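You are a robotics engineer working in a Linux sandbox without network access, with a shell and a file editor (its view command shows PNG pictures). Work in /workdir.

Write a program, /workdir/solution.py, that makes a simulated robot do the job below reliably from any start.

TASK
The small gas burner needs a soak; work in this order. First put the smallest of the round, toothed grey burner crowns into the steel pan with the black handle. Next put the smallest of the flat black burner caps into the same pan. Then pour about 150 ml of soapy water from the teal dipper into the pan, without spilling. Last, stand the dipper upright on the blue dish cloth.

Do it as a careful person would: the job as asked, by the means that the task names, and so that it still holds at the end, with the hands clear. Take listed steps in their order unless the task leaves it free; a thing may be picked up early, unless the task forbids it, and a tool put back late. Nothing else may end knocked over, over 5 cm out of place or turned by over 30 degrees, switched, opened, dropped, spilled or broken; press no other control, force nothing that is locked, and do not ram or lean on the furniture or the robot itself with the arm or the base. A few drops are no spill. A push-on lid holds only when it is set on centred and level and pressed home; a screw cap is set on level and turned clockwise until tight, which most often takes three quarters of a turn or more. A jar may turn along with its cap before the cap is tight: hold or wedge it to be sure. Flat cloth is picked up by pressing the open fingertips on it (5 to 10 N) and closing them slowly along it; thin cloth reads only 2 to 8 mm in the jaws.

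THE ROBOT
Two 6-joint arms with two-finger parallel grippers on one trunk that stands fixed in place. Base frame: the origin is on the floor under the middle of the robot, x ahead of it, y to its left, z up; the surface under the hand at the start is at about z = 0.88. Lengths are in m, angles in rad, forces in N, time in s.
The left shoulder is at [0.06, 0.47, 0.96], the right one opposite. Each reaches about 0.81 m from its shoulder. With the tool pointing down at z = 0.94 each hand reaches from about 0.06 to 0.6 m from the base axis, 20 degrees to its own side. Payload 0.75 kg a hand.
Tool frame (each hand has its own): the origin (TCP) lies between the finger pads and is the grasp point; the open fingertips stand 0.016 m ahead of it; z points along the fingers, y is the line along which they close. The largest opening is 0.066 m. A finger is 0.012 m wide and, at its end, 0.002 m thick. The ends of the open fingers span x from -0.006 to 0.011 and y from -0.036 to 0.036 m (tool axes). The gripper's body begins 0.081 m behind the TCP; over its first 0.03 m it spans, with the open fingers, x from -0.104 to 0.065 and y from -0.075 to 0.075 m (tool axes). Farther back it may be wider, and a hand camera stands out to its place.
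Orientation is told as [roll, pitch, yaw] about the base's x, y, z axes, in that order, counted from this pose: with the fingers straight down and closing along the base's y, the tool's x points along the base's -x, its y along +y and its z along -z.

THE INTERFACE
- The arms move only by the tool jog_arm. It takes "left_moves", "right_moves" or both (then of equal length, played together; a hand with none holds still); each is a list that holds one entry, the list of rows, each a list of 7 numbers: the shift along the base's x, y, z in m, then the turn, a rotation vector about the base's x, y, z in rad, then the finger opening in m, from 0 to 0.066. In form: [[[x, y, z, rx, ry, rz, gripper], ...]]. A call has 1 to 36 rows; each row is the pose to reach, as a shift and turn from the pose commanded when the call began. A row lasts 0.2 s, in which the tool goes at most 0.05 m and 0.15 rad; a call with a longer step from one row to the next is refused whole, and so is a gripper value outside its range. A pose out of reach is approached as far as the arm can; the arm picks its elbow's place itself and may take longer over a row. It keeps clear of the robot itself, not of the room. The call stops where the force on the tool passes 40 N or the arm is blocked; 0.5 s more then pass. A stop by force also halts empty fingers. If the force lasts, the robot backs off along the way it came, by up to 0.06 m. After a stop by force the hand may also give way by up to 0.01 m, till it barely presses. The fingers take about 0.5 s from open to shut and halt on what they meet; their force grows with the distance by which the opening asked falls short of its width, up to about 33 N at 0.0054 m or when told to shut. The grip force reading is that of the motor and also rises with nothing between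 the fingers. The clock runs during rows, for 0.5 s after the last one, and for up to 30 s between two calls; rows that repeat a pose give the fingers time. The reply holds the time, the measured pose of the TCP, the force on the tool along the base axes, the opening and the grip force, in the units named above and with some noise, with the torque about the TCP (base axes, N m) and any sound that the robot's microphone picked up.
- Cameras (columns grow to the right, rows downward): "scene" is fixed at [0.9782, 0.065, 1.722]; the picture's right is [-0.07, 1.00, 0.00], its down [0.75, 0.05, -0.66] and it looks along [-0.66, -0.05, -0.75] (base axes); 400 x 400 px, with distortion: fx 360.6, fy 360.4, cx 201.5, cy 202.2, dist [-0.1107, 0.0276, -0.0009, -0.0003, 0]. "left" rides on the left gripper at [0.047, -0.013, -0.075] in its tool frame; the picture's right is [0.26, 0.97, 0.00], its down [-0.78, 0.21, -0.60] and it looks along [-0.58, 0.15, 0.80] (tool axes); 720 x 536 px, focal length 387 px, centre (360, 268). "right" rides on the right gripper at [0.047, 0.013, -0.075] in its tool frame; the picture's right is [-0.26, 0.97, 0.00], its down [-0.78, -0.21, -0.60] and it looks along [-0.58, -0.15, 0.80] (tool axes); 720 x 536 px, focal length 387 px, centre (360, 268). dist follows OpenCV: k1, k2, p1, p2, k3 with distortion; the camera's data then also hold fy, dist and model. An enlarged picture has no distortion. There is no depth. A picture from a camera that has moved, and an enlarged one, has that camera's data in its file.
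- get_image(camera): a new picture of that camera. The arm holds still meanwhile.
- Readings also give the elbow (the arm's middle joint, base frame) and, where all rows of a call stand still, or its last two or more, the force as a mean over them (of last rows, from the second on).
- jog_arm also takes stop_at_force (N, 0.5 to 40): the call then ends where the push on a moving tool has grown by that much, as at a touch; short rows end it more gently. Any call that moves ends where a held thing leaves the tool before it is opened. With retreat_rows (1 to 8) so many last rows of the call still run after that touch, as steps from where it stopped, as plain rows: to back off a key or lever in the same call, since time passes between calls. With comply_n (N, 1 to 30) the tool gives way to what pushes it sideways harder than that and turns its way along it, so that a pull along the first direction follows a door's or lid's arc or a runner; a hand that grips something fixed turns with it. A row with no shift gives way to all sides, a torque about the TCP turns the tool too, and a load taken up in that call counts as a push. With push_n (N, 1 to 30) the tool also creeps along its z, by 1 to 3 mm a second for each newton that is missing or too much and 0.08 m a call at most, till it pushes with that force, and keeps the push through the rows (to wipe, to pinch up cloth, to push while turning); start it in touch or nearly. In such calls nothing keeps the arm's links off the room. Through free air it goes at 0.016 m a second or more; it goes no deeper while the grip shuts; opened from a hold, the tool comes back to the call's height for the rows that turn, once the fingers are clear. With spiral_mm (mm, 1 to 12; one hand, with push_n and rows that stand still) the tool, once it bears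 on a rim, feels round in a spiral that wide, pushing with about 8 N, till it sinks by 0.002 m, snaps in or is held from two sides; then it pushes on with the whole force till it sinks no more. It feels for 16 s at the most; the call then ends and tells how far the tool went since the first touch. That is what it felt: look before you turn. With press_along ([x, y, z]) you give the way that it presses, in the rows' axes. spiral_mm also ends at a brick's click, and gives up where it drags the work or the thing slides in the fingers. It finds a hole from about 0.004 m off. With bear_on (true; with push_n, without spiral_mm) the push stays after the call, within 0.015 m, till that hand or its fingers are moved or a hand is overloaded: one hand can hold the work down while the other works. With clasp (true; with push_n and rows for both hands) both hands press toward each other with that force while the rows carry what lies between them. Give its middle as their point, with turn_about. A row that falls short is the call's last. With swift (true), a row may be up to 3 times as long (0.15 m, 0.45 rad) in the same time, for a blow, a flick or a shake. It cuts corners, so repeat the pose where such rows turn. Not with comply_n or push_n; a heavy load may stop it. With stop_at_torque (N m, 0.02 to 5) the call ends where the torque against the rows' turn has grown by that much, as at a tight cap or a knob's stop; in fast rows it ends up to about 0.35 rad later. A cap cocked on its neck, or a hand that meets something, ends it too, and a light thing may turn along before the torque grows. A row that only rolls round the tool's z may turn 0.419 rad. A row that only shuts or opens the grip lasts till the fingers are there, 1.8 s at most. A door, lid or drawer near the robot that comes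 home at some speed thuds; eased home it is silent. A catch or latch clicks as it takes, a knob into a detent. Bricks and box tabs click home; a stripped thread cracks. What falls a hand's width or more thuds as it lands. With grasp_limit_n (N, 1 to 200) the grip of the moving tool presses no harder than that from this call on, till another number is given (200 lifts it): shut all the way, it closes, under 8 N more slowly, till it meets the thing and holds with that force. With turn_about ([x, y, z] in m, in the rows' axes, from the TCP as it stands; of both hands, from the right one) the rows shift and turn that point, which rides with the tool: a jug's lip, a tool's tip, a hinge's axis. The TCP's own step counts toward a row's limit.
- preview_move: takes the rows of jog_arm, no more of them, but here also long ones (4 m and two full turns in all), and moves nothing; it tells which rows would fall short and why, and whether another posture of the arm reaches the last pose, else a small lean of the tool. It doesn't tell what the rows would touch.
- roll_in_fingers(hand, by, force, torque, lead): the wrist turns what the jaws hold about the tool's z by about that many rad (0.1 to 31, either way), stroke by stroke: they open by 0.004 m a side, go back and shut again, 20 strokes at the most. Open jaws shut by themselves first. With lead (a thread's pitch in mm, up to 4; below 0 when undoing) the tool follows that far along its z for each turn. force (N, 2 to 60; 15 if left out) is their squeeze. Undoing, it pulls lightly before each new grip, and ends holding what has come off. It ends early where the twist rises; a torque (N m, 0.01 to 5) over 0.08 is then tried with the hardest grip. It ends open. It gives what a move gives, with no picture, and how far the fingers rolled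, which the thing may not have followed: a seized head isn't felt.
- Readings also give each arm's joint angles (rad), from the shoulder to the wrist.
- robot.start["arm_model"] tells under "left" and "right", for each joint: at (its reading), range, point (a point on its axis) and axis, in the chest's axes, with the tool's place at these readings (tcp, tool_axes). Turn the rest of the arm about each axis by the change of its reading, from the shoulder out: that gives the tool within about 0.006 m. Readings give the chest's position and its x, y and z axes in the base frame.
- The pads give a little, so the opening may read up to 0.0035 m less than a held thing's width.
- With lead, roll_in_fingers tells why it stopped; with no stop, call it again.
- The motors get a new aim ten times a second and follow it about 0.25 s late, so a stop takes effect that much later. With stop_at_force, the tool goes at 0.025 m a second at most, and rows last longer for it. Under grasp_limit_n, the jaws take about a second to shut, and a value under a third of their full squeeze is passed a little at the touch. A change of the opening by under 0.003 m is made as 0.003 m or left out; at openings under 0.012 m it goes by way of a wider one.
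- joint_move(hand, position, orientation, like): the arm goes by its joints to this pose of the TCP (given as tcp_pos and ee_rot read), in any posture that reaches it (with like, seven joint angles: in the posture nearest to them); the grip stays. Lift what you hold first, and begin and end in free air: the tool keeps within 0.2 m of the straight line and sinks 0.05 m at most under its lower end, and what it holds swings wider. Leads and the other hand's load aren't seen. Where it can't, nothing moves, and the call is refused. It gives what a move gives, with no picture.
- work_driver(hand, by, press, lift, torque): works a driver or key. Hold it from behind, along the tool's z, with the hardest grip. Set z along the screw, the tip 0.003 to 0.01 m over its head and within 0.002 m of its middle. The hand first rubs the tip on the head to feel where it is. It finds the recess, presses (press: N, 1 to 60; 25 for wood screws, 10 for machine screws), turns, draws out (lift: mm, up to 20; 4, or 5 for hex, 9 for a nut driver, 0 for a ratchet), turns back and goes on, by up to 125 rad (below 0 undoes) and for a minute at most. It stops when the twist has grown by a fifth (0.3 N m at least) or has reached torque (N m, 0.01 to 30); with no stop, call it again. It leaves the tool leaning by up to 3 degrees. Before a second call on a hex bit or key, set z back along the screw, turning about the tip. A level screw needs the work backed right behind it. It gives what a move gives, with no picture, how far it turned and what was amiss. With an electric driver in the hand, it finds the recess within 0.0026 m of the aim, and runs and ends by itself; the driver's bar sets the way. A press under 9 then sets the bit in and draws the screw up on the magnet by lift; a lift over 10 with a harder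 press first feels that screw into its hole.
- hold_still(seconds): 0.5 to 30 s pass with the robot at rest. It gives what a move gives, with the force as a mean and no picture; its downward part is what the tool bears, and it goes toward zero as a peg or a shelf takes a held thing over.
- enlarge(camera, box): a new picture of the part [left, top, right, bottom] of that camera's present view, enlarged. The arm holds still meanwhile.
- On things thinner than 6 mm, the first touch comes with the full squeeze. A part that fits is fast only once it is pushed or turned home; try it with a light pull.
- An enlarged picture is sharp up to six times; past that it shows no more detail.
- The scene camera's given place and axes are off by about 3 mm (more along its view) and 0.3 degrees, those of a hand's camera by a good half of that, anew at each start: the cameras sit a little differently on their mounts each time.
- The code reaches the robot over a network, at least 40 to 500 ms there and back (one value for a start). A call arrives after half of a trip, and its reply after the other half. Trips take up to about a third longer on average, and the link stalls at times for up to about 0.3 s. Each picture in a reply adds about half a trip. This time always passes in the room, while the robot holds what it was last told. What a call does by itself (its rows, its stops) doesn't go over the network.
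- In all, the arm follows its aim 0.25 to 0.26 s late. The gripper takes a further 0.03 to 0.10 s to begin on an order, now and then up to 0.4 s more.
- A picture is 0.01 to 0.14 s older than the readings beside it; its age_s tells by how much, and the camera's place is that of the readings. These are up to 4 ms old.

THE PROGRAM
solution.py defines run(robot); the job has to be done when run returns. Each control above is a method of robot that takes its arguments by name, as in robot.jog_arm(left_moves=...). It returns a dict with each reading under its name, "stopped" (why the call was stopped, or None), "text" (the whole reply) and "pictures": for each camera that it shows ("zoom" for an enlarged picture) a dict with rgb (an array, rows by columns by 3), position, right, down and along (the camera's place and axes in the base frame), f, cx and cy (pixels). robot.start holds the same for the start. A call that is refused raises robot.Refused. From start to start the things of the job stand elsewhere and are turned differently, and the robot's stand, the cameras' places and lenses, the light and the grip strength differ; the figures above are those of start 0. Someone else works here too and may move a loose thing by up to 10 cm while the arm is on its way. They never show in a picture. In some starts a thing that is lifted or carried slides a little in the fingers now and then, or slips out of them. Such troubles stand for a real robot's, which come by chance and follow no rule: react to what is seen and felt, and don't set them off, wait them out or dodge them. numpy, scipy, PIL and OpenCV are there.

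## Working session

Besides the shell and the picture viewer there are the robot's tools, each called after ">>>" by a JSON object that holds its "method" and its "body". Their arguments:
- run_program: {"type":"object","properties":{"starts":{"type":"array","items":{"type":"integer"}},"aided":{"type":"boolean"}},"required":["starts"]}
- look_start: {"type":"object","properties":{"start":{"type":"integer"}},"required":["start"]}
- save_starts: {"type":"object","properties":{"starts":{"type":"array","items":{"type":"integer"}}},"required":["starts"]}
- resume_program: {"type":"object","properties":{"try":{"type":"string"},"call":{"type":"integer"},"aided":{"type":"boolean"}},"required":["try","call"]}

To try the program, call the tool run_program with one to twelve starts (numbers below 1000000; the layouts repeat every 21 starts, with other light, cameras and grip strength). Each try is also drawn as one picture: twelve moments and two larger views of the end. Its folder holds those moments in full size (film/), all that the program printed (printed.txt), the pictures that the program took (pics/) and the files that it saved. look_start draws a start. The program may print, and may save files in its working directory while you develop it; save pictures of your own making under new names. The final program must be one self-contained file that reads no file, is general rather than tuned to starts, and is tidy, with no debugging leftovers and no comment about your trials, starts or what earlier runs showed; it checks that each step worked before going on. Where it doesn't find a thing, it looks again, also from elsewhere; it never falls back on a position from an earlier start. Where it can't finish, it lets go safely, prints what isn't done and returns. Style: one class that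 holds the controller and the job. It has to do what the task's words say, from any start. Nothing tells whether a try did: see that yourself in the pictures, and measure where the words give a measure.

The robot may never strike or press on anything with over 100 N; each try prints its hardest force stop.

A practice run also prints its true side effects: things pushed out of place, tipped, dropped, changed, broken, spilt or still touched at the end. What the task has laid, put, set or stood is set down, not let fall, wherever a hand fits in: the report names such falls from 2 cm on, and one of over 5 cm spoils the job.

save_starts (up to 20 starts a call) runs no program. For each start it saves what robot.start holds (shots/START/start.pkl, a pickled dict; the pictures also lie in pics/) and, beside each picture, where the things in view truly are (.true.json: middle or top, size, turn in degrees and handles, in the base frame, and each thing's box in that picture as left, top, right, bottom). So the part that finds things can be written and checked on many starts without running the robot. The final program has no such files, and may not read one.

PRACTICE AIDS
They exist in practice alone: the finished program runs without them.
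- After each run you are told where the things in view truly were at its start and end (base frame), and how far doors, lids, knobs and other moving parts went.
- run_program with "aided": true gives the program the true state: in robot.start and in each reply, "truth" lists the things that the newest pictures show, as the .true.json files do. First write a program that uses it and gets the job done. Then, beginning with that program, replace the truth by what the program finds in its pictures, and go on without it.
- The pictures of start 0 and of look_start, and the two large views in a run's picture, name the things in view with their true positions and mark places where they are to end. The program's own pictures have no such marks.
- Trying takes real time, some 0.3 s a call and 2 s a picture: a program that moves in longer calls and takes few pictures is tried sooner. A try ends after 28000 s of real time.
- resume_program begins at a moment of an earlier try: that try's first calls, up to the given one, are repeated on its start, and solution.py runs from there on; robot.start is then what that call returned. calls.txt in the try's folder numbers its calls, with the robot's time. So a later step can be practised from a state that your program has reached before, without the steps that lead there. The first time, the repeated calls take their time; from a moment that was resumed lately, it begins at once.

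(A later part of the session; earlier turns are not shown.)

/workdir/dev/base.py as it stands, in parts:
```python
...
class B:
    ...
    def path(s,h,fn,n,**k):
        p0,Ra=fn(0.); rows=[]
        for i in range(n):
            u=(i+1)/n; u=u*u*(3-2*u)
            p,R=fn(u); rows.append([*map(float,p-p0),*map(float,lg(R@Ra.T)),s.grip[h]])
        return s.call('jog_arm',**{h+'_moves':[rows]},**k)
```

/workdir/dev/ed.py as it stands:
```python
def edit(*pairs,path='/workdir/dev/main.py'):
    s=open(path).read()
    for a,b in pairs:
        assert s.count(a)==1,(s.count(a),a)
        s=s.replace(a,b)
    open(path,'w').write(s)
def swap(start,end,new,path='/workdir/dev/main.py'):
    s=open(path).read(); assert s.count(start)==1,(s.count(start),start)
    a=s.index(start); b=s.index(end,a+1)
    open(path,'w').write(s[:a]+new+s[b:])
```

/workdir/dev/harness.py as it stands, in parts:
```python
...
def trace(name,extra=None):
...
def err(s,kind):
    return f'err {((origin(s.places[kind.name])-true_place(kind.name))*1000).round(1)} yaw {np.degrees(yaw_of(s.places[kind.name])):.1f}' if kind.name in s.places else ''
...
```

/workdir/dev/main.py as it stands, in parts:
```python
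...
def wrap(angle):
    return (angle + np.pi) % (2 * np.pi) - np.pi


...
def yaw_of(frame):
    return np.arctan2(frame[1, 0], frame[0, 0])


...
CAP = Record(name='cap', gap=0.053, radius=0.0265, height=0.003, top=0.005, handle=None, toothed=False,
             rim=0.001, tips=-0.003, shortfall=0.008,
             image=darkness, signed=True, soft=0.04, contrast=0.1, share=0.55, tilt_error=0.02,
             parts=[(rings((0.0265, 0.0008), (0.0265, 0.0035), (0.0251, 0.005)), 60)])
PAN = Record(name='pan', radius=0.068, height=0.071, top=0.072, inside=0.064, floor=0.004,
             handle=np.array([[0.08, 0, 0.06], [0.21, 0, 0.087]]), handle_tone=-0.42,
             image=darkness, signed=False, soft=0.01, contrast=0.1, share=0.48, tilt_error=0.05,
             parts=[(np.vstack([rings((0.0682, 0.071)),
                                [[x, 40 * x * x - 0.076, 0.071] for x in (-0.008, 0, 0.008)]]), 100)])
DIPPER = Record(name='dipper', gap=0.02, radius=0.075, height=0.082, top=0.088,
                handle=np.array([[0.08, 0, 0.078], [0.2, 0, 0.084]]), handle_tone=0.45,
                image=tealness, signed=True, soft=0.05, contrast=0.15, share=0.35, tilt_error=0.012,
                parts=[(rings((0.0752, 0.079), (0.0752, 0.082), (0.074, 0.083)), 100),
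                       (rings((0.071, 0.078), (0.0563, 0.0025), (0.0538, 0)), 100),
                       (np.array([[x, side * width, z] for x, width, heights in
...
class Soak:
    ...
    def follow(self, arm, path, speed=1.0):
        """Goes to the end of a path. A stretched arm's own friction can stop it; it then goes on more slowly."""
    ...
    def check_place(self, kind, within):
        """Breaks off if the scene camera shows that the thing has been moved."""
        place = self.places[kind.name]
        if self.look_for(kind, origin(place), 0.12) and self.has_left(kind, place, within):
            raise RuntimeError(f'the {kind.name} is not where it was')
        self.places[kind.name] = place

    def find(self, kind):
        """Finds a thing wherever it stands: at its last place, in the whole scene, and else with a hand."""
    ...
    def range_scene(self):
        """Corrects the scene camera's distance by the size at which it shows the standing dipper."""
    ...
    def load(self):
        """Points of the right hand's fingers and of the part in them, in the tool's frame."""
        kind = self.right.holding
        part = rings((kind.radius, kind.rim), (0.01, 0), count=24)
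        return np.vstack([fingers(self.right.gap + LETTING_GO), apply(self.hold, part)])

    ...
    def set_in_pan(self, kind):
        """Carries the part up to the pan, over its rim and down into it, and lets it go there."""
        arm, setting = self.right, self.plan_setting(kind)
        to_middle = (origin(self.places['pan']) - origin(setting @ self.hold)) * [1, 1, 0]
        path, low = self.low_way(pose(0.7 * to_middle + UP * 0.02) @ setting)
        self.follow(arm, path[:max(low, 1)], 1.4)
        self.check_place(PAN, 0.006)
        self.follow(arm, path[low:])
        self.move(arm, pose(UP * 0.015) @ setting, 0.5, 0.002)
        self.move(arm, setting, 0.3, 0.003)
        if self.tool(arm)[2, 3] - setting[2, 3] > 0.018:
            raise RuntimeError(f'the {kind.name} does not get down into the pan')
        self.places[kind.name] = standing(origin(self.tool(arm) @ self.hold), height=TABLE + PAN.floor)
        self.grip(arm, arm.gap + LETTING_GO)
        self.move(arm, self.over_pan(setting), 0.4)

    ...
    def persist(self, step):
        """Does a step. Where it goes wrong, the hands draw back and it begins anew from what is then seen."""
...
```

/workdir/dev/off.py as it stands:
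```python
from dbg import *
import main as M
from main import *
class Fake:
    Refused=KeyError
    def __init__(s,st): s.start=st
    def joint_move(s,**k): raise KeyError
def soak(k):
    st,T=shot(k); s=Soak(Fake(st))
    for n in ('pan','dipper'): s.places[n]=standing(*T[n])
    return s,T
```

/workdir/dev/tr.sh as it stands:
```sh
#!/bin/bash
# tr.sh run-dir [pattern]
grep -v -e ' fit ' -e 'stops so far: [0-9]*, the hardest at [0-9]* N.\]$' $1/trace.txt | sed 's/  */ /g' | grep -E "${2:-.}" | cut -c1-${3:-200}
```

```bash
cd /workdir/dev; python t55.py 035 036; ./tr.sh ../runs/038_start160 'follow|low_way|grip\(right|move\(right|check_place' 170 | tail -16; grep -h "set_down" -B12 ../runs/036_*/trace.txt | grep -o 'move(left.* m [-0-9.]*' | awk '{print $NF}' | sort -n | head -3
```

```text
035_start132 74 stopped in row 10 (r gap 0.0525 pan moved [-0. -0.] F [7.4, 7.3, 2.8] stop r,z [ 19. 103.]
   r [143. 141. 139. 136. 116.  93.  69.  45.  22.   2.   8.   9.   9.   9.]
   z [ 42.  52.  66.  83.  92.  95.  98.  99. 100.  93.  78.  64.  55.  51.]
035_start134 75 stopped in row 6 (ri gap 0.0522 pan moved [-0. -0.] F [2.3, 3.5, 2.3] stop r,z [31. 45.]
   r [19. 25. 31. 34. 34. 34.]
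   z [53. 51. 49. 49. 49. 49.]
035_start136 90 stopped in row 7 (ri gap 0.0525 pan moved [-0. -0.] F [-5.4, -5.9, -4.4] stop r,z [113. 100.]
   r [162. 159. 154. 144. 133. 113.  88.  63.  39.  17.   6.   7.   7.   6.]
   z [ 54.  62.  74.  75.  93. 100. 100.  99.  99. 100.  97.  77.  64.  55.]
035_start139 72 stopped in row 9 (ri gap 0.0519 pan moved [1. 0.] F [-5.5, -3.6, -3.0] stop r,z [39. 96.]
   r [139. 137. 134. 131. 119.  96.  72.  48.  26.   9.   6.  10.  10.  10.]
   z [40. 49. 80. 97. 96. 95. 95. 94. 93. 82. 68. 56. 47. 43.]
036_start143 40 stopped in row 6 (ri gap 0.0462 pan moved [-0.  0.] F [0.4, 0.8, -1.7] stop r,z [159.  29.]
   r [156. 156. 156. 157. 157. 157.]
   z [23. 31. 40. 44. 44. 44.]
036_start148 72 stopped in row 15 (r gap 0.0526 pan moved [ 0. -0.] F [-2.6, -1.8, -1.5] stop r,z [12. 51.]
   r [139. 135. 130. 125. 110.  89.  67.  43.  21.   4.  11.  12.  12.  12.]
   z [40. 48. 61. 79. 73. 77. 82. 82. 81. 71. 57. 44. 34. 31.]
 [87-87 t171 c0.0] move(right, <[ 0.4503 -0.0425 0.9222] y62 l17.2>, 0.3, 0.003) -> None miss [-0.5 0.4 0.9] [ 0. -0.2 0.4] F [0.5, 1.6, 6.3] m 0.12
 [88-88 t173 c0.0] grip(right, 0.0587) -> None gap 0.0587 F [-0.7, -1.6, 3.8] z 0.9213
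 [89-89 t177 c0.0] move(right, <[ 0.4298 -0.0644 1.0222] y62 l17.2>, 0.4) -> None miss [ 0.5 0.9 -0.5] [-0.3 0.2 -0.1] F [0.1, -0.7, -7.5] m 0.09
 [90-90 t179 c0.0] grip(right, 0.066) -> None gap 0.0657 F [9.3, 10.2, -1.1] z 1.0234
 [113-113 t236 c0.1] check_place(dipper, 0.012) -> None 
 [115-115 t239 c0.1] check_place(dipper, 0.012) -> None 
 [120-120 t245 c0.3] check_place(pan, 0.012) -> None 
 [122-122 t253 c0.3] check_place(pan, 0.012) -> None 
 [124-124 t260 c0.4] check_place(pan, 0.012) -> None 
 [126-126 t263 c0.3] check_place(pan, 0.012) -> None 
 [131-131 t271 c0.3] check_place(pan, 0.006) -> None 
 [137-137 t281 c0.3] check_place(pan, 0.006) -> None 
 [147-147 t310 c0.3] check_place(pan, 0.006) -> None 
 [151-151 t313 c0.4] check_place(pan, 0.012) -> None 
 [153-153 t317 c0.4] check_place(pan, 0.012) -> None 
 [155-155 t320 c0.3] check_place(pan, 0.012) -> None 
0.64
0.64
0.64
```

```bash
cd /workdir/dev; cat > t64.py <<'E'
import glob,pickle,os,sys,numpy as np
ok=[]
for d in sorted(glob.glob('/workdir/runs/*')):
    if not os.path.exists(d+'/log.pkl') or int(os.path.basename(d)[:3])<29: continue
    L=[x for x in pickle.load(open(d+'/log.pkl','rb')) if 'right_grip_force' in x[2]]
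    cur=[]
    for n,k,o in L:
        g=o['right_finger_gap']
        if o['right_grip_force']>10 and .05<g<.055: cur.append((g*1e3,o['right_tcp_pos'][2],o['right_grip_force']))
        elif cur:
            c=np.array(cur); lost=g<.02; rel=' '.join(f'{x:.1f}' for x in c[:,0])
            if lost or np.ptp(c[:,0])>.55: print(os.path.basename(d),'LOST' if lost else 'ok  ',f'F{c[0,2]:.0f} dz{(o["right_tcp_pos"][2]-c[0,1])*1e3:.0f}',rel,(o.get('stopped') or '')[:22])
            if not lost: ok.append(c)
            cur=[]
print(len(ok),np.mean([c[:,0].mean() for c in ok]),np.mean([c[:,0].std() for c in ok]),np.percentile([c[0,2] for c in ok],[0,25,50,75,100]))
E
python t64.py
```

```text
029_start105 ok   F31 dz22 52.6 52.4 52.4 52.4 52.4 52.0 
029_start109 LOST F33 dz35 52.2 52.2 52.2 stopped in row 21 (rig
029_start111 LOST F22 dz33 52.6 52.6 stopped in row 27 (rig
030_start115 LOST F24 dz36 52.5 52.5 52.5 stopped in row 16 (rig
030_start120 LOST F27 dz18 52.5 stopped in row 6 (righ
032_start101 LOST F32 dz21 52.2 stopped in row 6 (righ
032_start101 LOST F33 dz21 52.5 stopped in row 6 (righ
032_start101 LOST F33 dz38 52.5 52.5 stopped in row 25 (rig
032_start115 ok   F24 dz26 52.8 52.8 52.8 52.8 52.8 52.2 52.2 
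032_start48 LOST F33 dz93 52.5 52.5 52.5 52.5 stopped in row 11 (rig
035_start132 LOST F25 dz89 52.5 52.5 52.5 stopped in row 10 (rig
035_start134 LOST F33 dz36 52.5 52.5 52.5 52.2 52.2 stopped in row 6 (righ
035_start136 LOST F26 dz97 52.5 52.5 52.5 stopped in row 7 (righ
035_start139 LOST F33 dz91 52.6 52.4 51.9 stopped in row 9 (righ
036_start148 LOST F27 dz51 52.6 52.6 52.6 stopped in row 15 (rig
038_start167 ok   F33 dz17 52.6 52.6 52.6 52.0 52.0 52.0 52.0 52.0 
56 52.50850694444445 0.03384322968930768 [20.3 23.9 31.  32.8 33.6]
```

```bash
cd /workdir/dev; sed -e 's/\.05<g<\.055/.042<g<.049/; s/>\.55/>.25/' t64.py > /tmp/t.py; python /tmp/t.py | cut -c1-120; cat > fix25.py <<'E'
from ed import *
edit(("""        self.follow(arm, path[:max(low, 1)], 1.4)
        self.check_place(PAN, 0.006)
""","""        self.follow(arm, path[:max(low, 1)], 1.4)
        if kind is CAP and arm.gap < arm.first_gap - 0.00035:
            raise RuntimeError('the cap has slid to its rounded edge')
        self.check_place(PAN, 0.006)
"""))
E
python fix25.py; cat > exp7.py <<'E'

trace('swing_dipper',lambda s,r:err(s,DIPPER)); trace('rest_dipper'); trace('ease')
def experiment(s):
    ease=s.ease; first=[]
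    def harder(places):
        if not first: first.append(places[0])
        off=np.abs(wrap(np.arctan2(places[:,1,0],places[:,0,0])-yaw_of(first[0])))
        return np.where(off<0.7,-1,ease(places))
    s.ease=harder
    s.find(DIPPER); s.range_scene(); s.find(DIPPER); s.find(PAN)
    s.persist(s.pour); s.persist(s.stand_dipper); print(s.poured)
E
cat main.py harness.py exp7.py > ../solution.py
```

```text
029_start110 ok   F21 dz9 46.0 46.0 45.6 45.6 45.6 45.2 
029_start111 ok   F22 dz-2 46.1 46.1 46.1 46.1 46.1 46.1 46.1 46.1 46.1 46.1 46.4 
032_start101 LOST F33 dz22 46.2 stopped in row 6 (righ
032_start115 ok   F24 dz3 46.4 46.4 45.8 45.2 45.2 45.2 45.2 
032_start120 LOST F27 dz82 46.4 46.4 46.4 46.4 46.4 stopped in row 10 (rig
032_start61 ok   F22 dz5 46.0 46.0 46.0 45.2 45.2 45.2 
035_start135 ok   F33 dz9 46.2 46.2 46.2 46.2 46.2 45.9 
035_start139 ok   F33 dz4 46.4 46.4 45.8 45.8 44.4 44.4 44.4 
035_start140 ok   F22 dz2 45.9 46.2 46.2 46.2 46.2 46.2 
036_start143 LOST F29 dz26 46.2 stopped in row 6 (righ
036_start147 ok   F31 dz1 44.4 44.4 44.4 44.4 43.4 43.4 43.4 43.4 
036_start149 ok   F34 dz4 46.2 46.2 46.2 46.2 45.7 45.7 45.7 
59 46.073351676572024 0.05854372288978302 [20.2  24.65 31.   33.   33.6 ]
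```

>>> {"method": "run_program", "body": {"starts": [174,181,185,188,186,169], "aided": true}}

```text
start 174: the program ran to its end; ended at 277 s after 127 calls; force stops 0; side effects: none; picture: runs/044_start174/film.png
truly, at the start (base frame, m): small burner crown middle [0.343, -0.082, 0.89], turned -143.0 degrees; milk pan middle [0.515, 0.037, 0.929], turned 0.0 degrees; small burner cap middle [0.479, -0.231, 0.882], turned 126.0 degrees; water dipper middle [0.347, 0.298, 0.925], turned -11.0 degrees; dish cloth middle [0.628, 0.213, 0.881], its own corners [[0.521, 0.31, 0.881], [0.529, 0.113, 0.881], [0.728, 0.12, 0.881], [0.72, 0.317, 0.881]], 100% lying open; wok burner ring middle [0.615, -0.428, 0.883], turned -90.0 degrees
truly, at the end (base frame, m): small burner crown middle [0.343, -0.082, 0.89], turned -143.0 degrees; milk pan middle [0.515, 0.037, 0.929], turned 0.0 degrees; small burner cap middle [0.479, -0.231, 0.882], turned 126.0 degrees; water dipper middle [0.576, 0.252, 0.926], turned 150.0 degrees; dish cloth middle [0.628, 0.213, 0.881], its own corners [[0.522, 0.31, 0.881], [0.529, 0.113, 0.881], [0.728, 0.12, 0.881], [0.72, 0.317, 0.881]], 100% lying open; wok burner ring middle [0.615, -0.428, 0.883], turned -90.0 degrees
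truly, parts that move: top drawer slides from 0 (shut) to 475 (open) mm: 0 at the start, 0 to 0 on the way, 0 at the end
139.57655217887657

start 181: the program ran to its end; ended at 224 s after 117 calls; force stops 0; side effects: none; picture: runs/044_start181/film.png
truly, at the start (base frame, m): small burner crown middle [0.356, -0.269, 0.89], turned -80.0 degrees; milk pan middle [0.515, -0.064, 0.929], turned 0.0 degrees; small burner cap middle [0.464, -0.287, 0.882], turned -53.0 degrees; water dipper middle [0.351, 0.2, 0.925], turned 22.0 degrees; dish cloth middle [0.628, 0.113, 0.881], its own corners [[0.521, 0.209, 0.881], [0.529, 0.013, 0.881], [0.728, 0.02, 0.881], [0.72, 0.217, 0.881]], 100% lying open; washing up bowl middle [0.685, 0.505, 0.955], turned 0.0 degrees
truly, at the end (base frame, m): small burner crown middle [0.356, -0.269, 0.89], turned -80.0 degrees; milk pan middle [0.515, -0.064, 0.929], turned 0.0 degrees; small burner cap middle [0.464, -0.287, 0.882], turned -53.0 degrees; water dipper middle [0.574, 0.15, 0.926], turned 152.0 degrees; dish cloth middle [0.628, 0.113, 0.881], its own corners [[0.521, 0.209, 0.881], [0.529, 0.013, 0.881], [0.728, 0.02, 0.881], [0.72, 0.217, 0.881]], 100% lying open; wok burner ring middle [0.615, -0.528, 0.883], turned -90.0 degrees
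139.68487203261913

start 185: the program ran to its end; ended at 229 s after 113 calls; force stops 0; side effects: none; picture: runs/044_start185/film.png
truly, at the start (base frame, m): small burner crown middle [0.388, -0.215, 0.89], turned -24.0 degrees; milk pan middle [0.515, -0.063, 0.929], turned 0.0 degrees; small burner cap middle [0.373, -0.299, 0.882], turned -135.0 degrees; water dipper middle [0.365, 0.203, 0.925], turned -68.0 degrees; dish cloth middle [0.628, 0.113, 0.881], its own corners [[0.521, 0.21, 0.881], [0.529, 0.013, 0.881], [0.728, 0.02, 0.881], [0.72, 0.217, 0.881]], 100% lying open
truly, at the end (base frame, m): small burner crown middle [0.388, -0.215, 0.89], turned -24.0 degrees; milk pan middle [0.515, -0.063, 0.929], turned 0.0 degrees; small burner cap middle [0.373, -0.299, 0.882], turned -135.0 degrees; water dipper middle [0.576, 0.152, 0.926], turned 150.0 degrees; dish cloth middle [0.628, 0.113, 0.881], its own corners [[0.522, 0.209, 0.881], [0.529, 0.013, 0.881], [0.728, 0.02, 0.881], [0.719, 0.217, 0.881]], 100% lying open; wok burner ring middle [0.615, -0.528, 0.883], turned -90.0 degrees; top drawer middle [0.467, 0.375, 0.756], slid to 0.0 (shut 0.0, open 0.475)
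truly, parts that move: top drawer slides from 0 (shut) to 475 (open) mm: 0 at the start, 0 to 0 on the way, 0 at the end
163.19681681569722

start 188: the program ran to its end; ended at 213 s after 113 calls; force stops 0; side effects: none; picture: runs/044_start188/film.png
truly, at the start (base frame, m): small burner crown middle [0.426, -0.32, 0.89], turned 123.0 degrees; milk pan middle [0.482, -0.081, 0.929], turned 3.0 degrees; small burner cap middle [0.403, -0.22, 0.882], turned -134.0 degrees; water dipper middle [0.427, 0.167, 0.925], turned -93.0 degrees; dish cloth middle [0.628, 0.113, 0.881], its own corners [[0.521, 0.21, 0.881], [0.529, 0.013, 0.881], [0.728, 0.02, 0.881], [0.72, 0.217, 0.881]], 100% lying open; washing up bowl middle [0.685, 0.505, 0.955], turned 0.0 degrees
truly, at the end (base frame, m): small burner crown middle [0.426, -0.32, 0.89], turned 123.0 degrees; milk pan middle [0.482, -0.081, 0.929], turned 3.0 degrees; small burner cap middle [0.403, -0.22, 0.882], turned -134.0 degrees; water dipper middle [0.577, 0.149, 0.926], turned 151.0 degrees; dish cloth middle [0.628, 0.113, 0.881], its own corners [[0.522, 0.209, 0.881], [0.53, 0.012, 0.881], [0.728, 0.02, 0.881], [0.72, 0.217, 0.881]], 100% lying open; wok burner ring middle [0.615, -0.528, 0.883], turned -90.0 degrees
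truly, parts that move: top drawer slides from 0 (shut) to 475 (open) mm: 0 at the start, 0 to 0 on the way, 0 at the end
140.36553190336798

start 186: the program ran to its end; ended at 199 s after 110 calls; force stops 0; side effects: none; picture: runs/044_start186/film.png
truly, at the start (base frame, m): small burner crown middle [0.363, -0.237, 0.89], turned 178.0 degrees; milk pan middle [0.515, -0.013, 0.929], turned 0.0 degrees; small burner cap middle [0.439, -0.207, 0.882], turned 169.0 degrees; water dipper middle [0.335, 0.309, 0.925], turned 54.0 degrees; dish cloth middle [0.628, 0.163, 0.881], its own corners [[0.521, 0.26, 0.881], [0.529, 0.063, 0.881], [0.728, 0.07, 0.881], [0.72, 0.267, 0.881]], 100% lying open
truly, at the end (base frame, m): small burner crown middle [0.363, -0.237, 0.89], turned 178.0 degrees; milk pan middle [0.515, -0.013, 0.929], turned 0.0 degrees; small burner cap middle [0.439, -0.207, 0.882], turned 169.0 degrees; water dipper middle [0.576, 0.202, 0.926], turned 149.0 degrees; dish cloth middle [0.628, 0.163, 0.881], its own corners [[0.521, 0.26, 0.881], [0.529, 0.063, 0.881], [0.728, 0.07, 0.881], [0.72, 0.267, 0.881]], 100% lying open; wok burner ring middle [0.615, -0.478, 0.883], turned -90.0 degrees
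truly, parts that move: top drawer slides from 0 (shut) to 475 (open) mm: 0 at the start, 0 to 0 on the way, 0 at the end
139.20687889330605

start 169: the program ran to its end; ended at 232 s after 125 calls; force stops 0; side effects: none; picture: runs/044_start169/film.png
truly, at the start (base frame, m): small burner crown middle [0.343, -0.26, 0.89], turned -119.0 degrees; milk pan middle [0.515, -0.064, 0.929], turned 0.0 degrees; small burner cap middle [0.465, -0.196, 0.882], turned 151.0 degrees; water dipper middle [0.33, 0.219, 0.925], turned -104.0 degrees; dish cloth middle [0.628, 0.113, 0.881], its own corners [[0.521, 0.209, 0.881], [0.529, 0.013, 0.881], [0.728, 0.02, 0.881], [0.72, 0.217, 0.881]], 100% lying open
truly, at the end (base frame, m): small burner crown middle [0.343, -0.26, 0.89], turned -119.0 degrees; milk pan middle [0.515, -0.064, 0.929], turned 0.0 degrees; small burner cap middle [0.465, -0.196, 0.882], turned 151.0 degrees; water dipper middle [0.576, 0.152, 0.926], turned 151.0 degrees; dish cloth middle [0.628, 0.113, 0.881], its own corners [[0.521, 0.209, 0.881], [0.529, 0.012, 0.881], [0.728, 0.02, 0.881], [0.72, 0.217, 0.881]], 100% lying open; top drawer middle [0.467, 0.375, 0.756], slid to 0.0 (shut 0.0, open 0.475); wok burner ring middle [0.615, -0.528, 0.883], turned -90.0 degrees
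truly, parts that move: top drawer slides from 0 (shut) to 475 (open) mm: 0 at the start, 0 to 0 on the way, 0 at the end; second drawer slides from 0 (shut) to 475 (open) mm: 0 at the start, 0 to 0 on the way, 0 at the end
160.2128913546133
```

```bash
cd /workdir; cp dev/main.py solution.py; cd dev; for d in ../runs/044_*; do echo $d; ./tr.sh $d 'swing|>>|!!' 200; done
```

```text
../runs/044_start169
 [22-33 t68 c0.5] swing_dipper() -> None err [ 1.4 4.8 -0. ] yaw -154.3
../runs/044_start174
 [22-34 t78 c0.5] swing_dipper() -> None err [ 4.3 6.4 -0. ] yaw -78.8
../runs/044_start181
 [23-35 t75 c0.5] swing_dipper() -> None err [ 0.2 1.3 -0. ] yaw 72.8
../runs/044_start185
 [22-34 t73 c0.6] swing_dipper() -> None err [ 2.1 -5.2 -0. ] yaw -119.0
../runs/044_start186
 [22-34 t76 c0.5] swing_dipper() -> None err [-0.7 -5.7 -0. ] yaw 105.4
../runs/044_start188
 [22-34 t68 c0.5] swing_dipper() -> None err [ 9.8 1.4 -0. ] yaw -144.3
```

```bash
cd /workdir; ls; ls dev; wc -l solution.py dev/main.py; cmp solution.py dev/main.py && echo same; awk 'length>120' solution.py | head
```

```text
dev
pics
runs
shots
solution.py
start0
base.py
caphold.py
chk_scene.py
creep.py
crop.py
dbg.py
ed.py
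ends.py
exp1.py
exp2.py
exp3.py
exp4.py
exp5.py
exp6.py
exp7.py
exp_parts.py
exp_pour.py
fix1.py
fix10.py
fix11.py
fix12.py
fix13.py
fix14.py
fix15.py
fix16.py
fix17.py
fix18.py
fix19.py
fix2.py
fix20.py
fix21.py
fix22.py
fix23.py
fix24.py
fix25.py
fix3.py
fix4.py
fix5.py
fix6.py
fix7.py
fix8.py
fix9.py
geo.py
gshow.py
harness.py
inpan.py
jumps.py
kin.py
main.py
main_036.py
main_regrip.py
main_v1.py
main_v2.py
main_v3.py
main_v4.py
main_v5.py
main_v6.py
main_v7.py
main_v8.py
mont.py
off.py
p_head.py
panset.py
pics.py
raw.py
shape.py
show.py
sim.py
slide.py
stub.py
t1.py
t10.py
t11.py
t12.py
t13.py
t14.py
t15.py
t16.py
t17.py
t18.py
t19.py
t2.py
t20.py
t21.py
t22.py
t23.py
t24.py
t25.py
t26.py
t27.py
t28.py
t29.py
t3.py
t30.py
t31.py
t32.py
t33.py
t34.py
t4.py
t40.py
t41.py
t42.py
t43.py
t44.py
t45.py
t5.py
t50.py
t51.py
t52.py
t53.py
t54.py
t55.py
t56.py
t57.py
t58.py
t6.py
t60.py
t61.py
t62.py
t63.py
t64.py
t7.py
t8.py
t9.py
tr.sh
  1330 solution.py
  1330 dev/main.py
  2660 total
same
```

```bash
cd /workdir; sed -n 1,450p solution.py
```

```text
"""Puts the small burner's crown and cap into the pan, pours 150 ml of soapy water on them
and stands the dipper on the dish cloth."""
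from contextlib import suppress
from types import SimpleNamespace as Record

import cv2
import numpy as np
from numpy.linalg import inv, norm
from scipy.ndimage import maximum_filter1d
from scipy.optimize import least_squares
from scipy.spatial.transform import Rotation

TABLE = 0.88
TABLE_EDGE = 0.23
# Beyond this depth the worktop is taken to be crowded.
BARE_DEPTH = 0.49
TRAVEL_HEIGHT = 1.06
SKIM_HEIGHT = 0.025
OPEN = 0.066
PINCH_PITCH = 0.25
LETTING_GO = 0.006
LEANING = 0.027
WANTED_ML = 150.0
UP = np.array([0.0, 0.0, 1.0])
TOOL_DOWN = np.diag([-1.0, 1.0, -1.0])
STOP_ROOM = 0.09
STRAIGHTEST_ELBOW = 0.36
BENT_ELBOW = 1.15
EASY_REACH = 0.582
# The joints sag by so many radians for each metre of the hand's lever; friction grows with what they bear.
SOFTNESS = np.array([0, 0.055, 0.01, 0.028, 0.018, 0])
LOADED_SOFTNESS = np.array([0, 0.08, 0.022, 0.144, 0.087, 0])
JOINT_PLAY = np.array([0.0025, 0.007, 0.0053, 0.0017, 0.003, 0.0028])
PLAY_PER_SAG = np.array([0, 0.38, 0.27, 0.2, 0, 0])
TRIES = 10


# ------------------------------------------------------------------ geometry

def turn(vector):
    return Rotation.from_rotvec(vector).as_matrix()


def turn_vector(matrix):
    return Rotation.from_matrix(matrix).as_rotvec()


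def heading(angle):
    angle = np.asarray(angle, float)
    return np.stack([np.cos(angle), np.sin(angle), 0 * angle], -1)


def bearing(start, end):
    return np.arctan2(end[1] - start[1], end[0] - start[0])


def wrap(angle):
    return (angle + np.pi) % (2 * np.pi) - np.pi


def pose(position=(0, 0, 0), rotation=np.eye(3)):
    frame = np.zeros(np.broadcast_shapes(np.shape(position)[:-1], rotation.shape[:-2]) + (4, 4))
    frame[..., :3, :3], frame[..., :3, 3], frame[..., 3, 3] = rotation, position, 1
    return frame


def standing(position, yaw=0.0, height=TABLE):
    return pose([position[0], position[1], height], turn(UP * yaw))


def origin(frame):
    return frame[..., :3, 3]


def yaw_of(frame):
    return np.arctan2(frame[1, 0], frame[0, 0])


def apart(one, other):
    return norm(origin(one)[:2] - origin(other)[:2])


def apply(frame, points):
    return points @ np.swapaxes(frame[..., :3, :3], -1, -2) + origin(frame)[..., None, :]


def between(start, end, count=24):
    share = np.linspace(0, 1, count)[:, None]
    spin = turn_vector(end[:3, :3] @ start[:3, :3].T)
    return pose(origin(start) + share * (origin(end) - origin(start)), turn(share * spin) @ start[:3, :3])


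def rings(*radius_and_height, count=72):
    circle = heading(np.arange(count) * 2 * np.pi / count)
    return np.vstack([circle * radius + UP * height for radius, height in radius_and_height])


def finger(gap, side):
    """Corners of one finger's cross-sections from its tip to its root, in the tool's frame."""
    return np.array([[0.002 + edge * (0.007 + 0.31 * back), side * (gap / 2 + out), 0.016 - back]
                     for back in np.linspace(0, 0.072, 10) for edge in (-1, 1)
                     for out in (0.1 * back, 0.002 + 0.375 * back)])


def block(*spans):
    return np.stack(np.meshgrid(*spans), -1).reshape(-1, 3)


def hand_parts(gap):
    return [finger(gap, -1), finger(gap, 1), block((-0.03, 0.065), (-0.075, 0.075), (-0.16, -0.078)),
            block((-0.104, -0.03), (-0.025, 0.025), (-0.125, -0.078))]


def fingers(gap):
    return np.vstack([finger(gap, -1), finger(gap, 1)])


PALM = block(np.linspace(-0.104, 0.065, 12), np.linspace(-0.075, 0.075, 7), -0.078)
HAND = np.vstack([fingers(OPEN), PALM])


# ------------------------------------------------------------------ kinematics

def chain(arm, angles):
    """The tool's frames at rows of joint angles, and their Jacobians."""
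    frame, axes, points = pose(np.zeros((len(angles), 3))), [], []
    for axis, point, angle in zip(arm.axes, arm.points, (angles - arm.home).T):
        axes.append(frame[:, :3, :3] @ axis)
        points.append(frame[:, :3, :3] @ point + origin(frame))
        rotation = turn(angle[:, None] * axis)
        frame = frame @ pose(point - rotation @ point, rotation)
    frame, axes = frame @ arm.tool, np.stack(axes, 1)
    sweeps = np.cross(axes, origin(frame)[:, None] - np.stack(points, 1))
    return frame, np.concatenate([sweeps, 0.2 * axes], 2).transpose(0, 2, 1)


def true_tool(arm, angles):
    return pose(arm.shift) @ chain(arm, np.atleast_2d(angles) + arm.offsets)[0]


def solve(arm, frames):
    """Joint readings that truly bring the tool to the frames; not numbers where it cannot get."""
    frames = pose(-arm.shift) @ np.reshape(frames, (-1, 4, 4))
    angles = np.tile([0, 0, 1.3, 0, 1.5, 0.0], (len(frames), 1))
    way = origin(frames) - arm.points[1]
    angles[:, 0] = np.arctan2(way[:, 1], way[:, 0])
    for _ in range(30):
        reached, jacobian = chain(arm, angles)
        spin = turn_vector(frames[:, :3, :3] @ reached[:, :3, :3].transpose(0, 2, 1))
        miss = np.c_[origin(frames) - origin(reached), 0.2 * spin]
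        if np.abs(miss).max() < 1e-5:
            break
        across = jacobian.transpose(0, 2, 1)
        step = np.linalg.solve(across @ jacobian + 1e-5 * np.eye(6), across @ miss[..., None])[..., 0]
        angles += step / np.maximum(1, np.abs(step).max(1, keepdims=True) / 0.4)
    angles -= arm.offsets
    angles[:, 5] = wrap(angles[:, 5])
    angles[norm(miss, axis=1) > 1e-3] = np.nan
    return angles


def continuous(roll, angles):
    """Paths of joint angles with the wrist's roll going on from `roll` without a jump."""
    angles = angles.copy()
    steps = wrap(np.diff(angles[..., 5], axis=-1, prepend=roll))
    angles[..., 5] = roll + np.cumsum(steps, -1)
    return angles


def give(arm, angles):
    """How far the joints sag at rows of angles, and how far friction holds them back."""
    sag = -chain(arm, angles)[1][:, 2] * (LOADED_SOFTNESS if arm.holding is DIPPER else SOFTNESS)
    return sag, JOINT_PLAY + PLAY_PER_SAG * np.abs(sag)


def margin(arm, angles):
    """How far the joints stay from their stops."""
    return np.nan_to_num(np.minimum(angles - arm.limits[0], arm.limits[1] - angles).min(-1), nan=-1.0)


# ------------------------------------------------------------------ pictures

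def view_of(picture):
    axes = Rotation.from_matrix(np.c_[picture['right'], picture['down'], picture['along']]).as_matrix()
    return Record(rgb=picture['rgb'], frame=pose(picture['position'], axes), dist=picture.get('dist', (0, 0)),
                  focal=np.array([picture['f'], picture.get('fy', picture['f'])]),
                  centre=np.array([picture['cx'], picture['cy']]),
                  free=np.pad(np.ones(np.subtract(picture['rgb'].shape[:2], 4), np.float32), 2))


def project(view, points):
    local = (points - origin(view.frame)) @ view.frame[:3, :3]
    ray = local[..., :2] / np.maximum(local[..., 2:], 1e-3)
    square = np.minimum((ray ** 2).sum(-1, keepdims=True), 1.5)
    return ray * (1 + view.dist[0] * square + view.dist[1] * square ** 2) * view.focal + view.centre


def pixel_size(view, point):
    return norm(point - origin(view.frame)) / view.focal[0]


def sample(image, pixels):
    pixels = np.clip(pixels - 0.5, -1e4, 1e4).astype(np.float32)
    return cv2.remap(image, pixels[..., 0], pixels[..., 1], cv2.INTER_LINEAR, borderMode=cv2.BORDER_REPLICATE)


def cover(view, points, border):
    """Marks the part of a picture that a convex body hides."""
    hull = cv2.convexHull(np.int32(np.clip(project(view, points), -1e4, 1e4)))
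    cv2.fillConvexPoly(view.free, hull, 0)
    cv2.polylines(view.free, [hull], True, 0, 2 * border)


def level_grid(middle, height, half, step):
    span = np.arange(-half, half + 1e-9, step)
    return np.stack(np.broadcast_arrays(middle[0] + span[:, None], middle[1] + span, height), -1)


def darkness(view):
    grey = view.rgb.mean(2, dtype=np.float32)
    return -grey / max(np.percentile(grey, 80), 30)


def tealness(view):
    return np.minimum(view.rgb @ np.float32([-1, 2, -1]), view.rgb @ np.float32([-2, 2, 0])) / 120


def ring_score(image, free, radius, soft, signed):
    """How much of a circle of this radius (in cells) round each cell runs along an edge."""
    smooth = cv2.GaussianBlur(image, (0, 0), 1.0)
    slope = -np.gradient(smooth, axis=0) - 1j * np.gradient(smooth, axis=1)
    slope = free * slope / (np.abs(slope) + soft)
    span = np.arange(-int(radius) - 3, int(radius) + 4)
    offset = span[:, None] + 1j * span
    weight = np.exp(-0.5 * (np.abs(offset) - radius) ** 2)
    outward = offset / np.maximum(np.abs(offset), 1)
    terms = [(slope ** power, outward ** power * weight / weight.sum()) for power in ((1, 2) if signed else (2,))]
    return sum(cv2.filter2D(np.float32(part(field)), -1, np.float32(part(kernel)), borderType=cv2.BORDER_CONSTANT)
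               for field, kernel in terms for part in (np.real, np.imag)) / len(terms)


def candidates(view, kind, middle, half):
    """Places within `half` of the middle where a thing of this kind may stand, the likeliest first."""
    step = 0.002
    cells = level_grid(middle, TABLE + kind.height, half + kind.radius + 0.01, step)
    pixels = project(view, cells)
    image = cv2.GaussianBlur(kind.image(view), (0, 0), max(0.3, 0.4 * step / pixel_size(view, middle)))
    score = ring_score(sample(image, pixels), sample(view.free, pixels), kind.radius / step, kind.soft, kind.signed)
    score[np.abs(cells[..., :2] - middle[:2]).max(-1) > half] = 0
    best = (score >= cv2.dilate(score, np.ones((15, 15)))) & (score > 0.1)
    return cells[best][np.argsort(-score[best])]


def handle_direction(view, kind, place):
    """The direction in which a bar of the handle's colour leaves the vessel, and how clearly it does."""
    angles = np.arange(0, 2 * np.pi, 0.02)
    axis = np.linspace(*kind.handle, 30)[7:-4]
    bar = heading(angles)[:, None] * axis[:, :1] + UP * axis[:, 2:] + [*place[:2], TABLE]
    aside = heading(angles + np.pi / 2)[:, None]
    coloured = np.float32(kind.image(view) > kind.handle_tone)
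    coloured = cv2.GaussianBlur(coloured, (0, 0), 0.003 / pixel_size(view, place))
    left, middle, right = (sample(coloured, project(view, bar + aside * shift)) for shift in (-0.022, 0, 0.022))
    free = sample(view.free, project(view, bar))
    score = (free * middle * (1 - 0.6 * np.maximum(left, right))).mean(1) + 0.3 * (free * middle).min(1)
    score = cv2.GaussianBlur(np.tile(score, 3)[None], (0, 0), 3)[0, len(angles):-len(angles)]
    return wrap(angles[np.argmax(score)]), score.max()


def pattern(view, point):
    """How strongly the picture is patterned at the fineness that a crown's teeth have at this point."""
    blur = max(0.7, 0.0005 / pixel_size(view, point))
    fine, coarse = (cv2.GaussianBlur(darkness(view), (0, 0), width) for width in (blur, 3 * blur))
    return np.abs(fine - coarse)


def is_toothed(view, kind, frame):
    """Whether the part's top is patterned all over, as a crown's is and a cap's is not."""
    top = apply(frame, rings(*[(radius, kind.top) for radius in (0.004, 0.008, 0.012, 0.015, 0.018)]))
    return np.median(sample(pattern(view, origin(frame)), project(view, top)[None])) > 0.014


def onto_teeth(view, kind, place):
    """The place near by at which a crown covers the most pattern; its outline alone may lead to its shadow."""
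    cells = level_grid(place, place[2], 2 * kind.radius, 0.001)
    disc = np.float32(norm(level_grid((0, 0), 0, kind.radius, 0.001), axis=-1) < kind.radius)
    patterned = np.minimum(sample(pattern(view, place), project(view, cells)), 0.03)
    return cells.reshape(-1, 3)[np.argmax(cv2.filter2D(patterned, -1, disc, borderType=cv2.BORDER_CONSTANT))]


def stands_free(view, frame):
    """Whether bright bare table shows round a dark part, as it does not round the big crown's inner ring."""
    around, part = (-sample(darkness(view), project(view, apply(frame, rings(ring)))[None])
                    for ring in ((0.042, 0), (0.015, 0.01)))
    return np.percentile(around, 70) > 1.5 * np.median(part)


def outline(view, frame, parts):
    """Points on the outline of a thing made of convex parts: (own points, pixels, outward normals)."""
    hulls, found = [], []
    for cloud, count in parts:
        corners = project(view, apply(frame, cloud)).astype(np.float32)
        hull = cv2.convexHull(corners, returnPoints=False)[:, 0]
        hulls.append(corners[hull])
        hull = np.r_[hull, hull[0]]
        way = np.r_[0, np.cumsum(norm(np.diff(corners[hull], axis=0), axis=1))]
        stops = np.arange(count) * way[-1] / count
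        points = np.stack([np.interp(stops, way, axis) for axis in cloud[hull].T], -1)
        pixels = project(view, apply(frame, points))
        along = np.roll(pixels, -1, 0) - np.roll(pixels, 1, 0)
        found.append(np.c_[points, pixels, along[:, ::-1] * [1, -1] / (norm(along, axis=1, keepdims=True) + 1e-9)])
    found = np.array([row for own, rows in zip(hulls, found) for row in rows
                      if all(hull is own or cv2.pointPolygonTest(hull, tuple(row[3:5]), True) < -2 for hull in hulls)])
    return found[:, :3], found[:, 3:5], found[:, 5:]


def edge_offsets(image, pixels, normals, reach, signed):
    """How far along each normal the image falls off most steeply, and by how much it falls there."""
    steps = np.arange(-int(reach) - 3, int(reach) + 3.1, 0.5)
    profile = sample(image, pixels[:, None] + normals[:, None] * steps[:, None])
    fall = profile[:, :-6] - profile[:, 6:]
    if not signed:
        fall = cv2.GaussianBlur(np.abs(fall), (7, 1), 0)
    steps = steps[3:-3]
    best = np.argmax(fall * (1 - 0.4 * (steps / steps[-1]) ** 2), axis=1)
    height = fall[np.arange(len(fall)), best]
    weight = np.maximum(fall - 0.6 * height[:, None], 0) * (np.abs(steps - steps[best, None]) <= 2.5) + 1e-12
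    return weight @ steps / weight.sum(1), height


def fit(view, kind, frame, spread, reach, pivot=(0, 0, 0)):
    """Moves a thing's outline onto the picture's edges, which lie within `reach` of it. `spread` tells how far
    it may shift and turn about its `pivot`. Returns its frame and the share of its visible outline that was found."""
    image = cv2.GaussianBlur(kind.image(view), (0, 0), 0.8)
    size, spread, change = pixel_size(view, origin(frame)), np.array(spread), np.zeros(6)

    def moved(x):
        about = frame @ pose(pivot)
        return pose(origin(about) + x[:3] * spread[:3], turn(x[3:] * spread[3:]) @ about[:3, :3]) @ inv(pose(pivot))

    def misses(x):
        return ((project(view, apply(moved(x), points)) - edges) * normals).sum(1)[seen] * size

    def cost(x):
        miss = misses(x) / max(reach / 5, 0.5 * size)
        return np.r_[np.sign(miss) * np.sqrt(np.log1p(miss ** 2)) * 0.7, x]

    for reach in np.geomspace(reach, 0.0015, 5):
        points, pixels, normals = outline(view, moved(change), kind.parts)
        offsets, falls = edge_offsets(image, pixels, normals, max(reach / size, 1.5), kind.signed)
        edges = pixels + normals * offsets[:, None]
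        seen = (falls > kind.contrast) & (sample(view.free, edges[None])[0] > 0.99)
        change = least_squares(cost, change, max_nfev=12).x
    visible = max(sample(view.free, pixels[None]).sum(), 0.6 * len(points))
    return moved(change), np.sum(np.abs(misses(change)) < max(0.0009, size)) / visible


# ------------------------------------------------------------------ the things

CROWN = Record(name='crown', gap=0.046, radius=0.023, height=0.015, top=0.02, handle=None, toothed=True,
               rim=0.012, tips=0.001, shortfall=0.002,
               image=darkness, signed=True, soft=0.04, contrast=0.06, share=0.35, tilt_error=1.0,
               parts=[(rings((0.0236, 0.012), (0.0236, 0.014), (0.0213, 0.02)), 60)])
CAP = Record(name='cap', gap=0.053, radius=0.0265, height=0.003, top=0.005, handle=None, toothed=False,
             rim=0.001, tips=-0.003, shortfall=0.008,
             image=darkness, signed=True, soft=0.04, contrast=0.1, share=0.55, tilt_error=0.02,
             parts=[(rings((0.0265, 0.0008), (0.0265, 0.0035), (0.0251, 0.005)), 60)])
PAN = Record(name='pan', radius=0.068, height=0.071, top=0.072, inside=0.064, floor=0.004,
             handle=np.array([[0.08, 0, 0.06], [0.21, 0, 0.087]]), handle_tone=-0.42,
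             image=darkness, signed=False, soft=0.01, contrast=0.1, share=0.48, tilt_error=0.05,
             parts=[(np.vstack([rings((0.0682, 0.071)),
                                [[x, 40 * x * x - 0.076, 0.071] for x in (-0.008, 0, 0.008)]]), 100)])
DIPPER = Record(name='dipper', gap=0.02, radius=0.075, height=0.082, top=0.088,
                handle=np.array([[0.08, 0, 0.078], [0.2, 0, 0.084]]), handle_tone=0.45,
                image=tealness, signed=True, soft=0.05, contrast=0.15, share=0.35, tilt_error=0.012,
                parts=[(rings((0.0752, 0.079), (0.0752, 0.082), (0.074, 0.083)), 100),
                       (rings((0.071, 0.078), (0.0563, 0.0025), (0.0538, 0)), 100),
                       (np.array([[x, side * width, z] for x, width, heights in
                                  ((0.08, 0.011, (0.0745, 0.0825)), (0.19, 0.0131, (0.0815, 0.0863)))
                                  for side in (-1, 1) for z in heights]), 60)])
KINDS = {kind.name: kind for kind in (CROWN, CAP, PAN, DIPPER)}
CLOTH_SIDE = 0.2

# The hand takes the dipper's handle from its sides, leaning back so that the handle's end bears under the hand.
HANDLE_ROTATION = turn(UP * np.pi) @ turn([0, -0.5, 0]) @ TOOL_DOWN
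HANDLE_GRIP = pose(np.array([0.11, 0, 0.082]) + 0.03 * HANDLE_ROTATION[:, 2], HANDLE_ROTATION)
SWING_GRIP = np.array([0.115, 0, 0.074])
GRIPPED = np.array([0.11, 0, 0.078])
BEARING = np.array([0.185, 0, 0.084])
DIPPER_BOWL = np.vstack([rings((0.056, 0), (0.062, 0.03), (0.076, 0.08), count=24), rings((0.03, 0), count=8)])
DIPPER_BODY = np.vstack([DIPPER_BOWL, block(np.linspace(0.09, 0.207, 8), 0, 0.076)])
# A slow stream runs down the dipper's wall and leaves it at the foot, so foot and spout both go over the pan.
DIPPER_FOOT = np.array([0, -0.056, 0])
DIPPER_LIP = np.array([0, -0.085, 0.083])
FOOT_BEHIND = 0.024
CARRY_HEIGHT = 1.0
DRY_TILT = 0.2
# The water stands over the lip before it runs: about so many millilitres stay in beyond what a level allows.
HELD_BACK = 106.0
# Water is this share of the volume that the cone under its visible edge has.
FILLED_SHARE = 0.885


def water_below(tilt, point):
    """Millilitres that the dipper holds under a level through its own `point` when it is tilted to its spout."""
    heights = np.arange(0.0025, 0.085, 0.001)
    radii = 0.0545 + 0.19 * heights
    cut = np.clip((point[1] + (point[2] - heights) / np.tan(max(tilt, 0.03))) / radii, -1, 1)
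    return FILLED_SHARE * 1000 * np.sum(radii ** 2 * (np.pi - np.arccos(cut) + cut * np.sqrt(1 - cut ** 2)))


def water_line(view, frame):
    """Height of the water over the dipper's foot at points round its wall; not numbers where it is hidden."""
    angles = np.radians(np.arange(-60, 241, 2.0))
    heights = np.arange(0.076, 0.025, -0.00025)
    wall = apply(frame, heading(angles)[:, None] * (0.0545 + 0.19 * heights)[:, None] + UP * heights[:, None])
    colours = sample(cv2.GaussianBlur(view.rgb.astype(np.float32), (0, 0), 0.8), project(view, wall))
    teal = colours[..., 0] < 0.55 * colours[..., 1]
    dry = np.clip(np.argmin(teal, axis=1), 0, len(heights) - 1)
    rows = np.arange(len(angles))
    toward = origin(view.frame) - origin(frame)
    facing = heading(angles) @ frame[:3, :3].T @ toward / norm(toward[:2]) < -0.35
    below = colours[rows, np.minimum(dry + 20, len(heights) - 1)].mean(1)
    good = facing & (dry > 4) & (below > 0.45 * np.median(below[facing]))
    return np.where(good, (wall[rows, dry, 2] - origin(frame)[2]) / frame[2, 2], np.nan)


class Soak:
    """The controller of both arms and the job."""

    def __init__(self, robot):
        self.robot = robot
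        self.left, self.right = self.describe('left'), self.describe('right')
        self.note(robot.start)
        self.scene = view_of(robot.start['pictures']['scene'])
        self.scene_shift = np.zeros(3)
        self.places, self.marks = {}, {}
        self.hold, self.blind = None, []
        self.held_back, self.full, self.poured, self.tipped = HELD_BACK, None, 0.0, 0.0
        self.take_over(self.left)
        self.take_over(self.right)

    # -------------------------------------------------------------- arms

    def describe(self, name):
        start = self.robot.start
        model, chest = start['arm_model'][name], np.array(start['chest position'])
        home, limits, points, axes = (np.delete(model[key], 2, 0) for key in ('at', 'range', 'point', 'axis'))
        limits = limits + [STOP_ROOM, -STOP_ROOM]
        limits[2, 0] = max(limits[2, 0], STRAIGHTEST_ELBOW)
        tool = pose(model['tcp'] + chest, Rotation.from_matrix(np.transpose(model['tool_axes'])).as_matrix())
```

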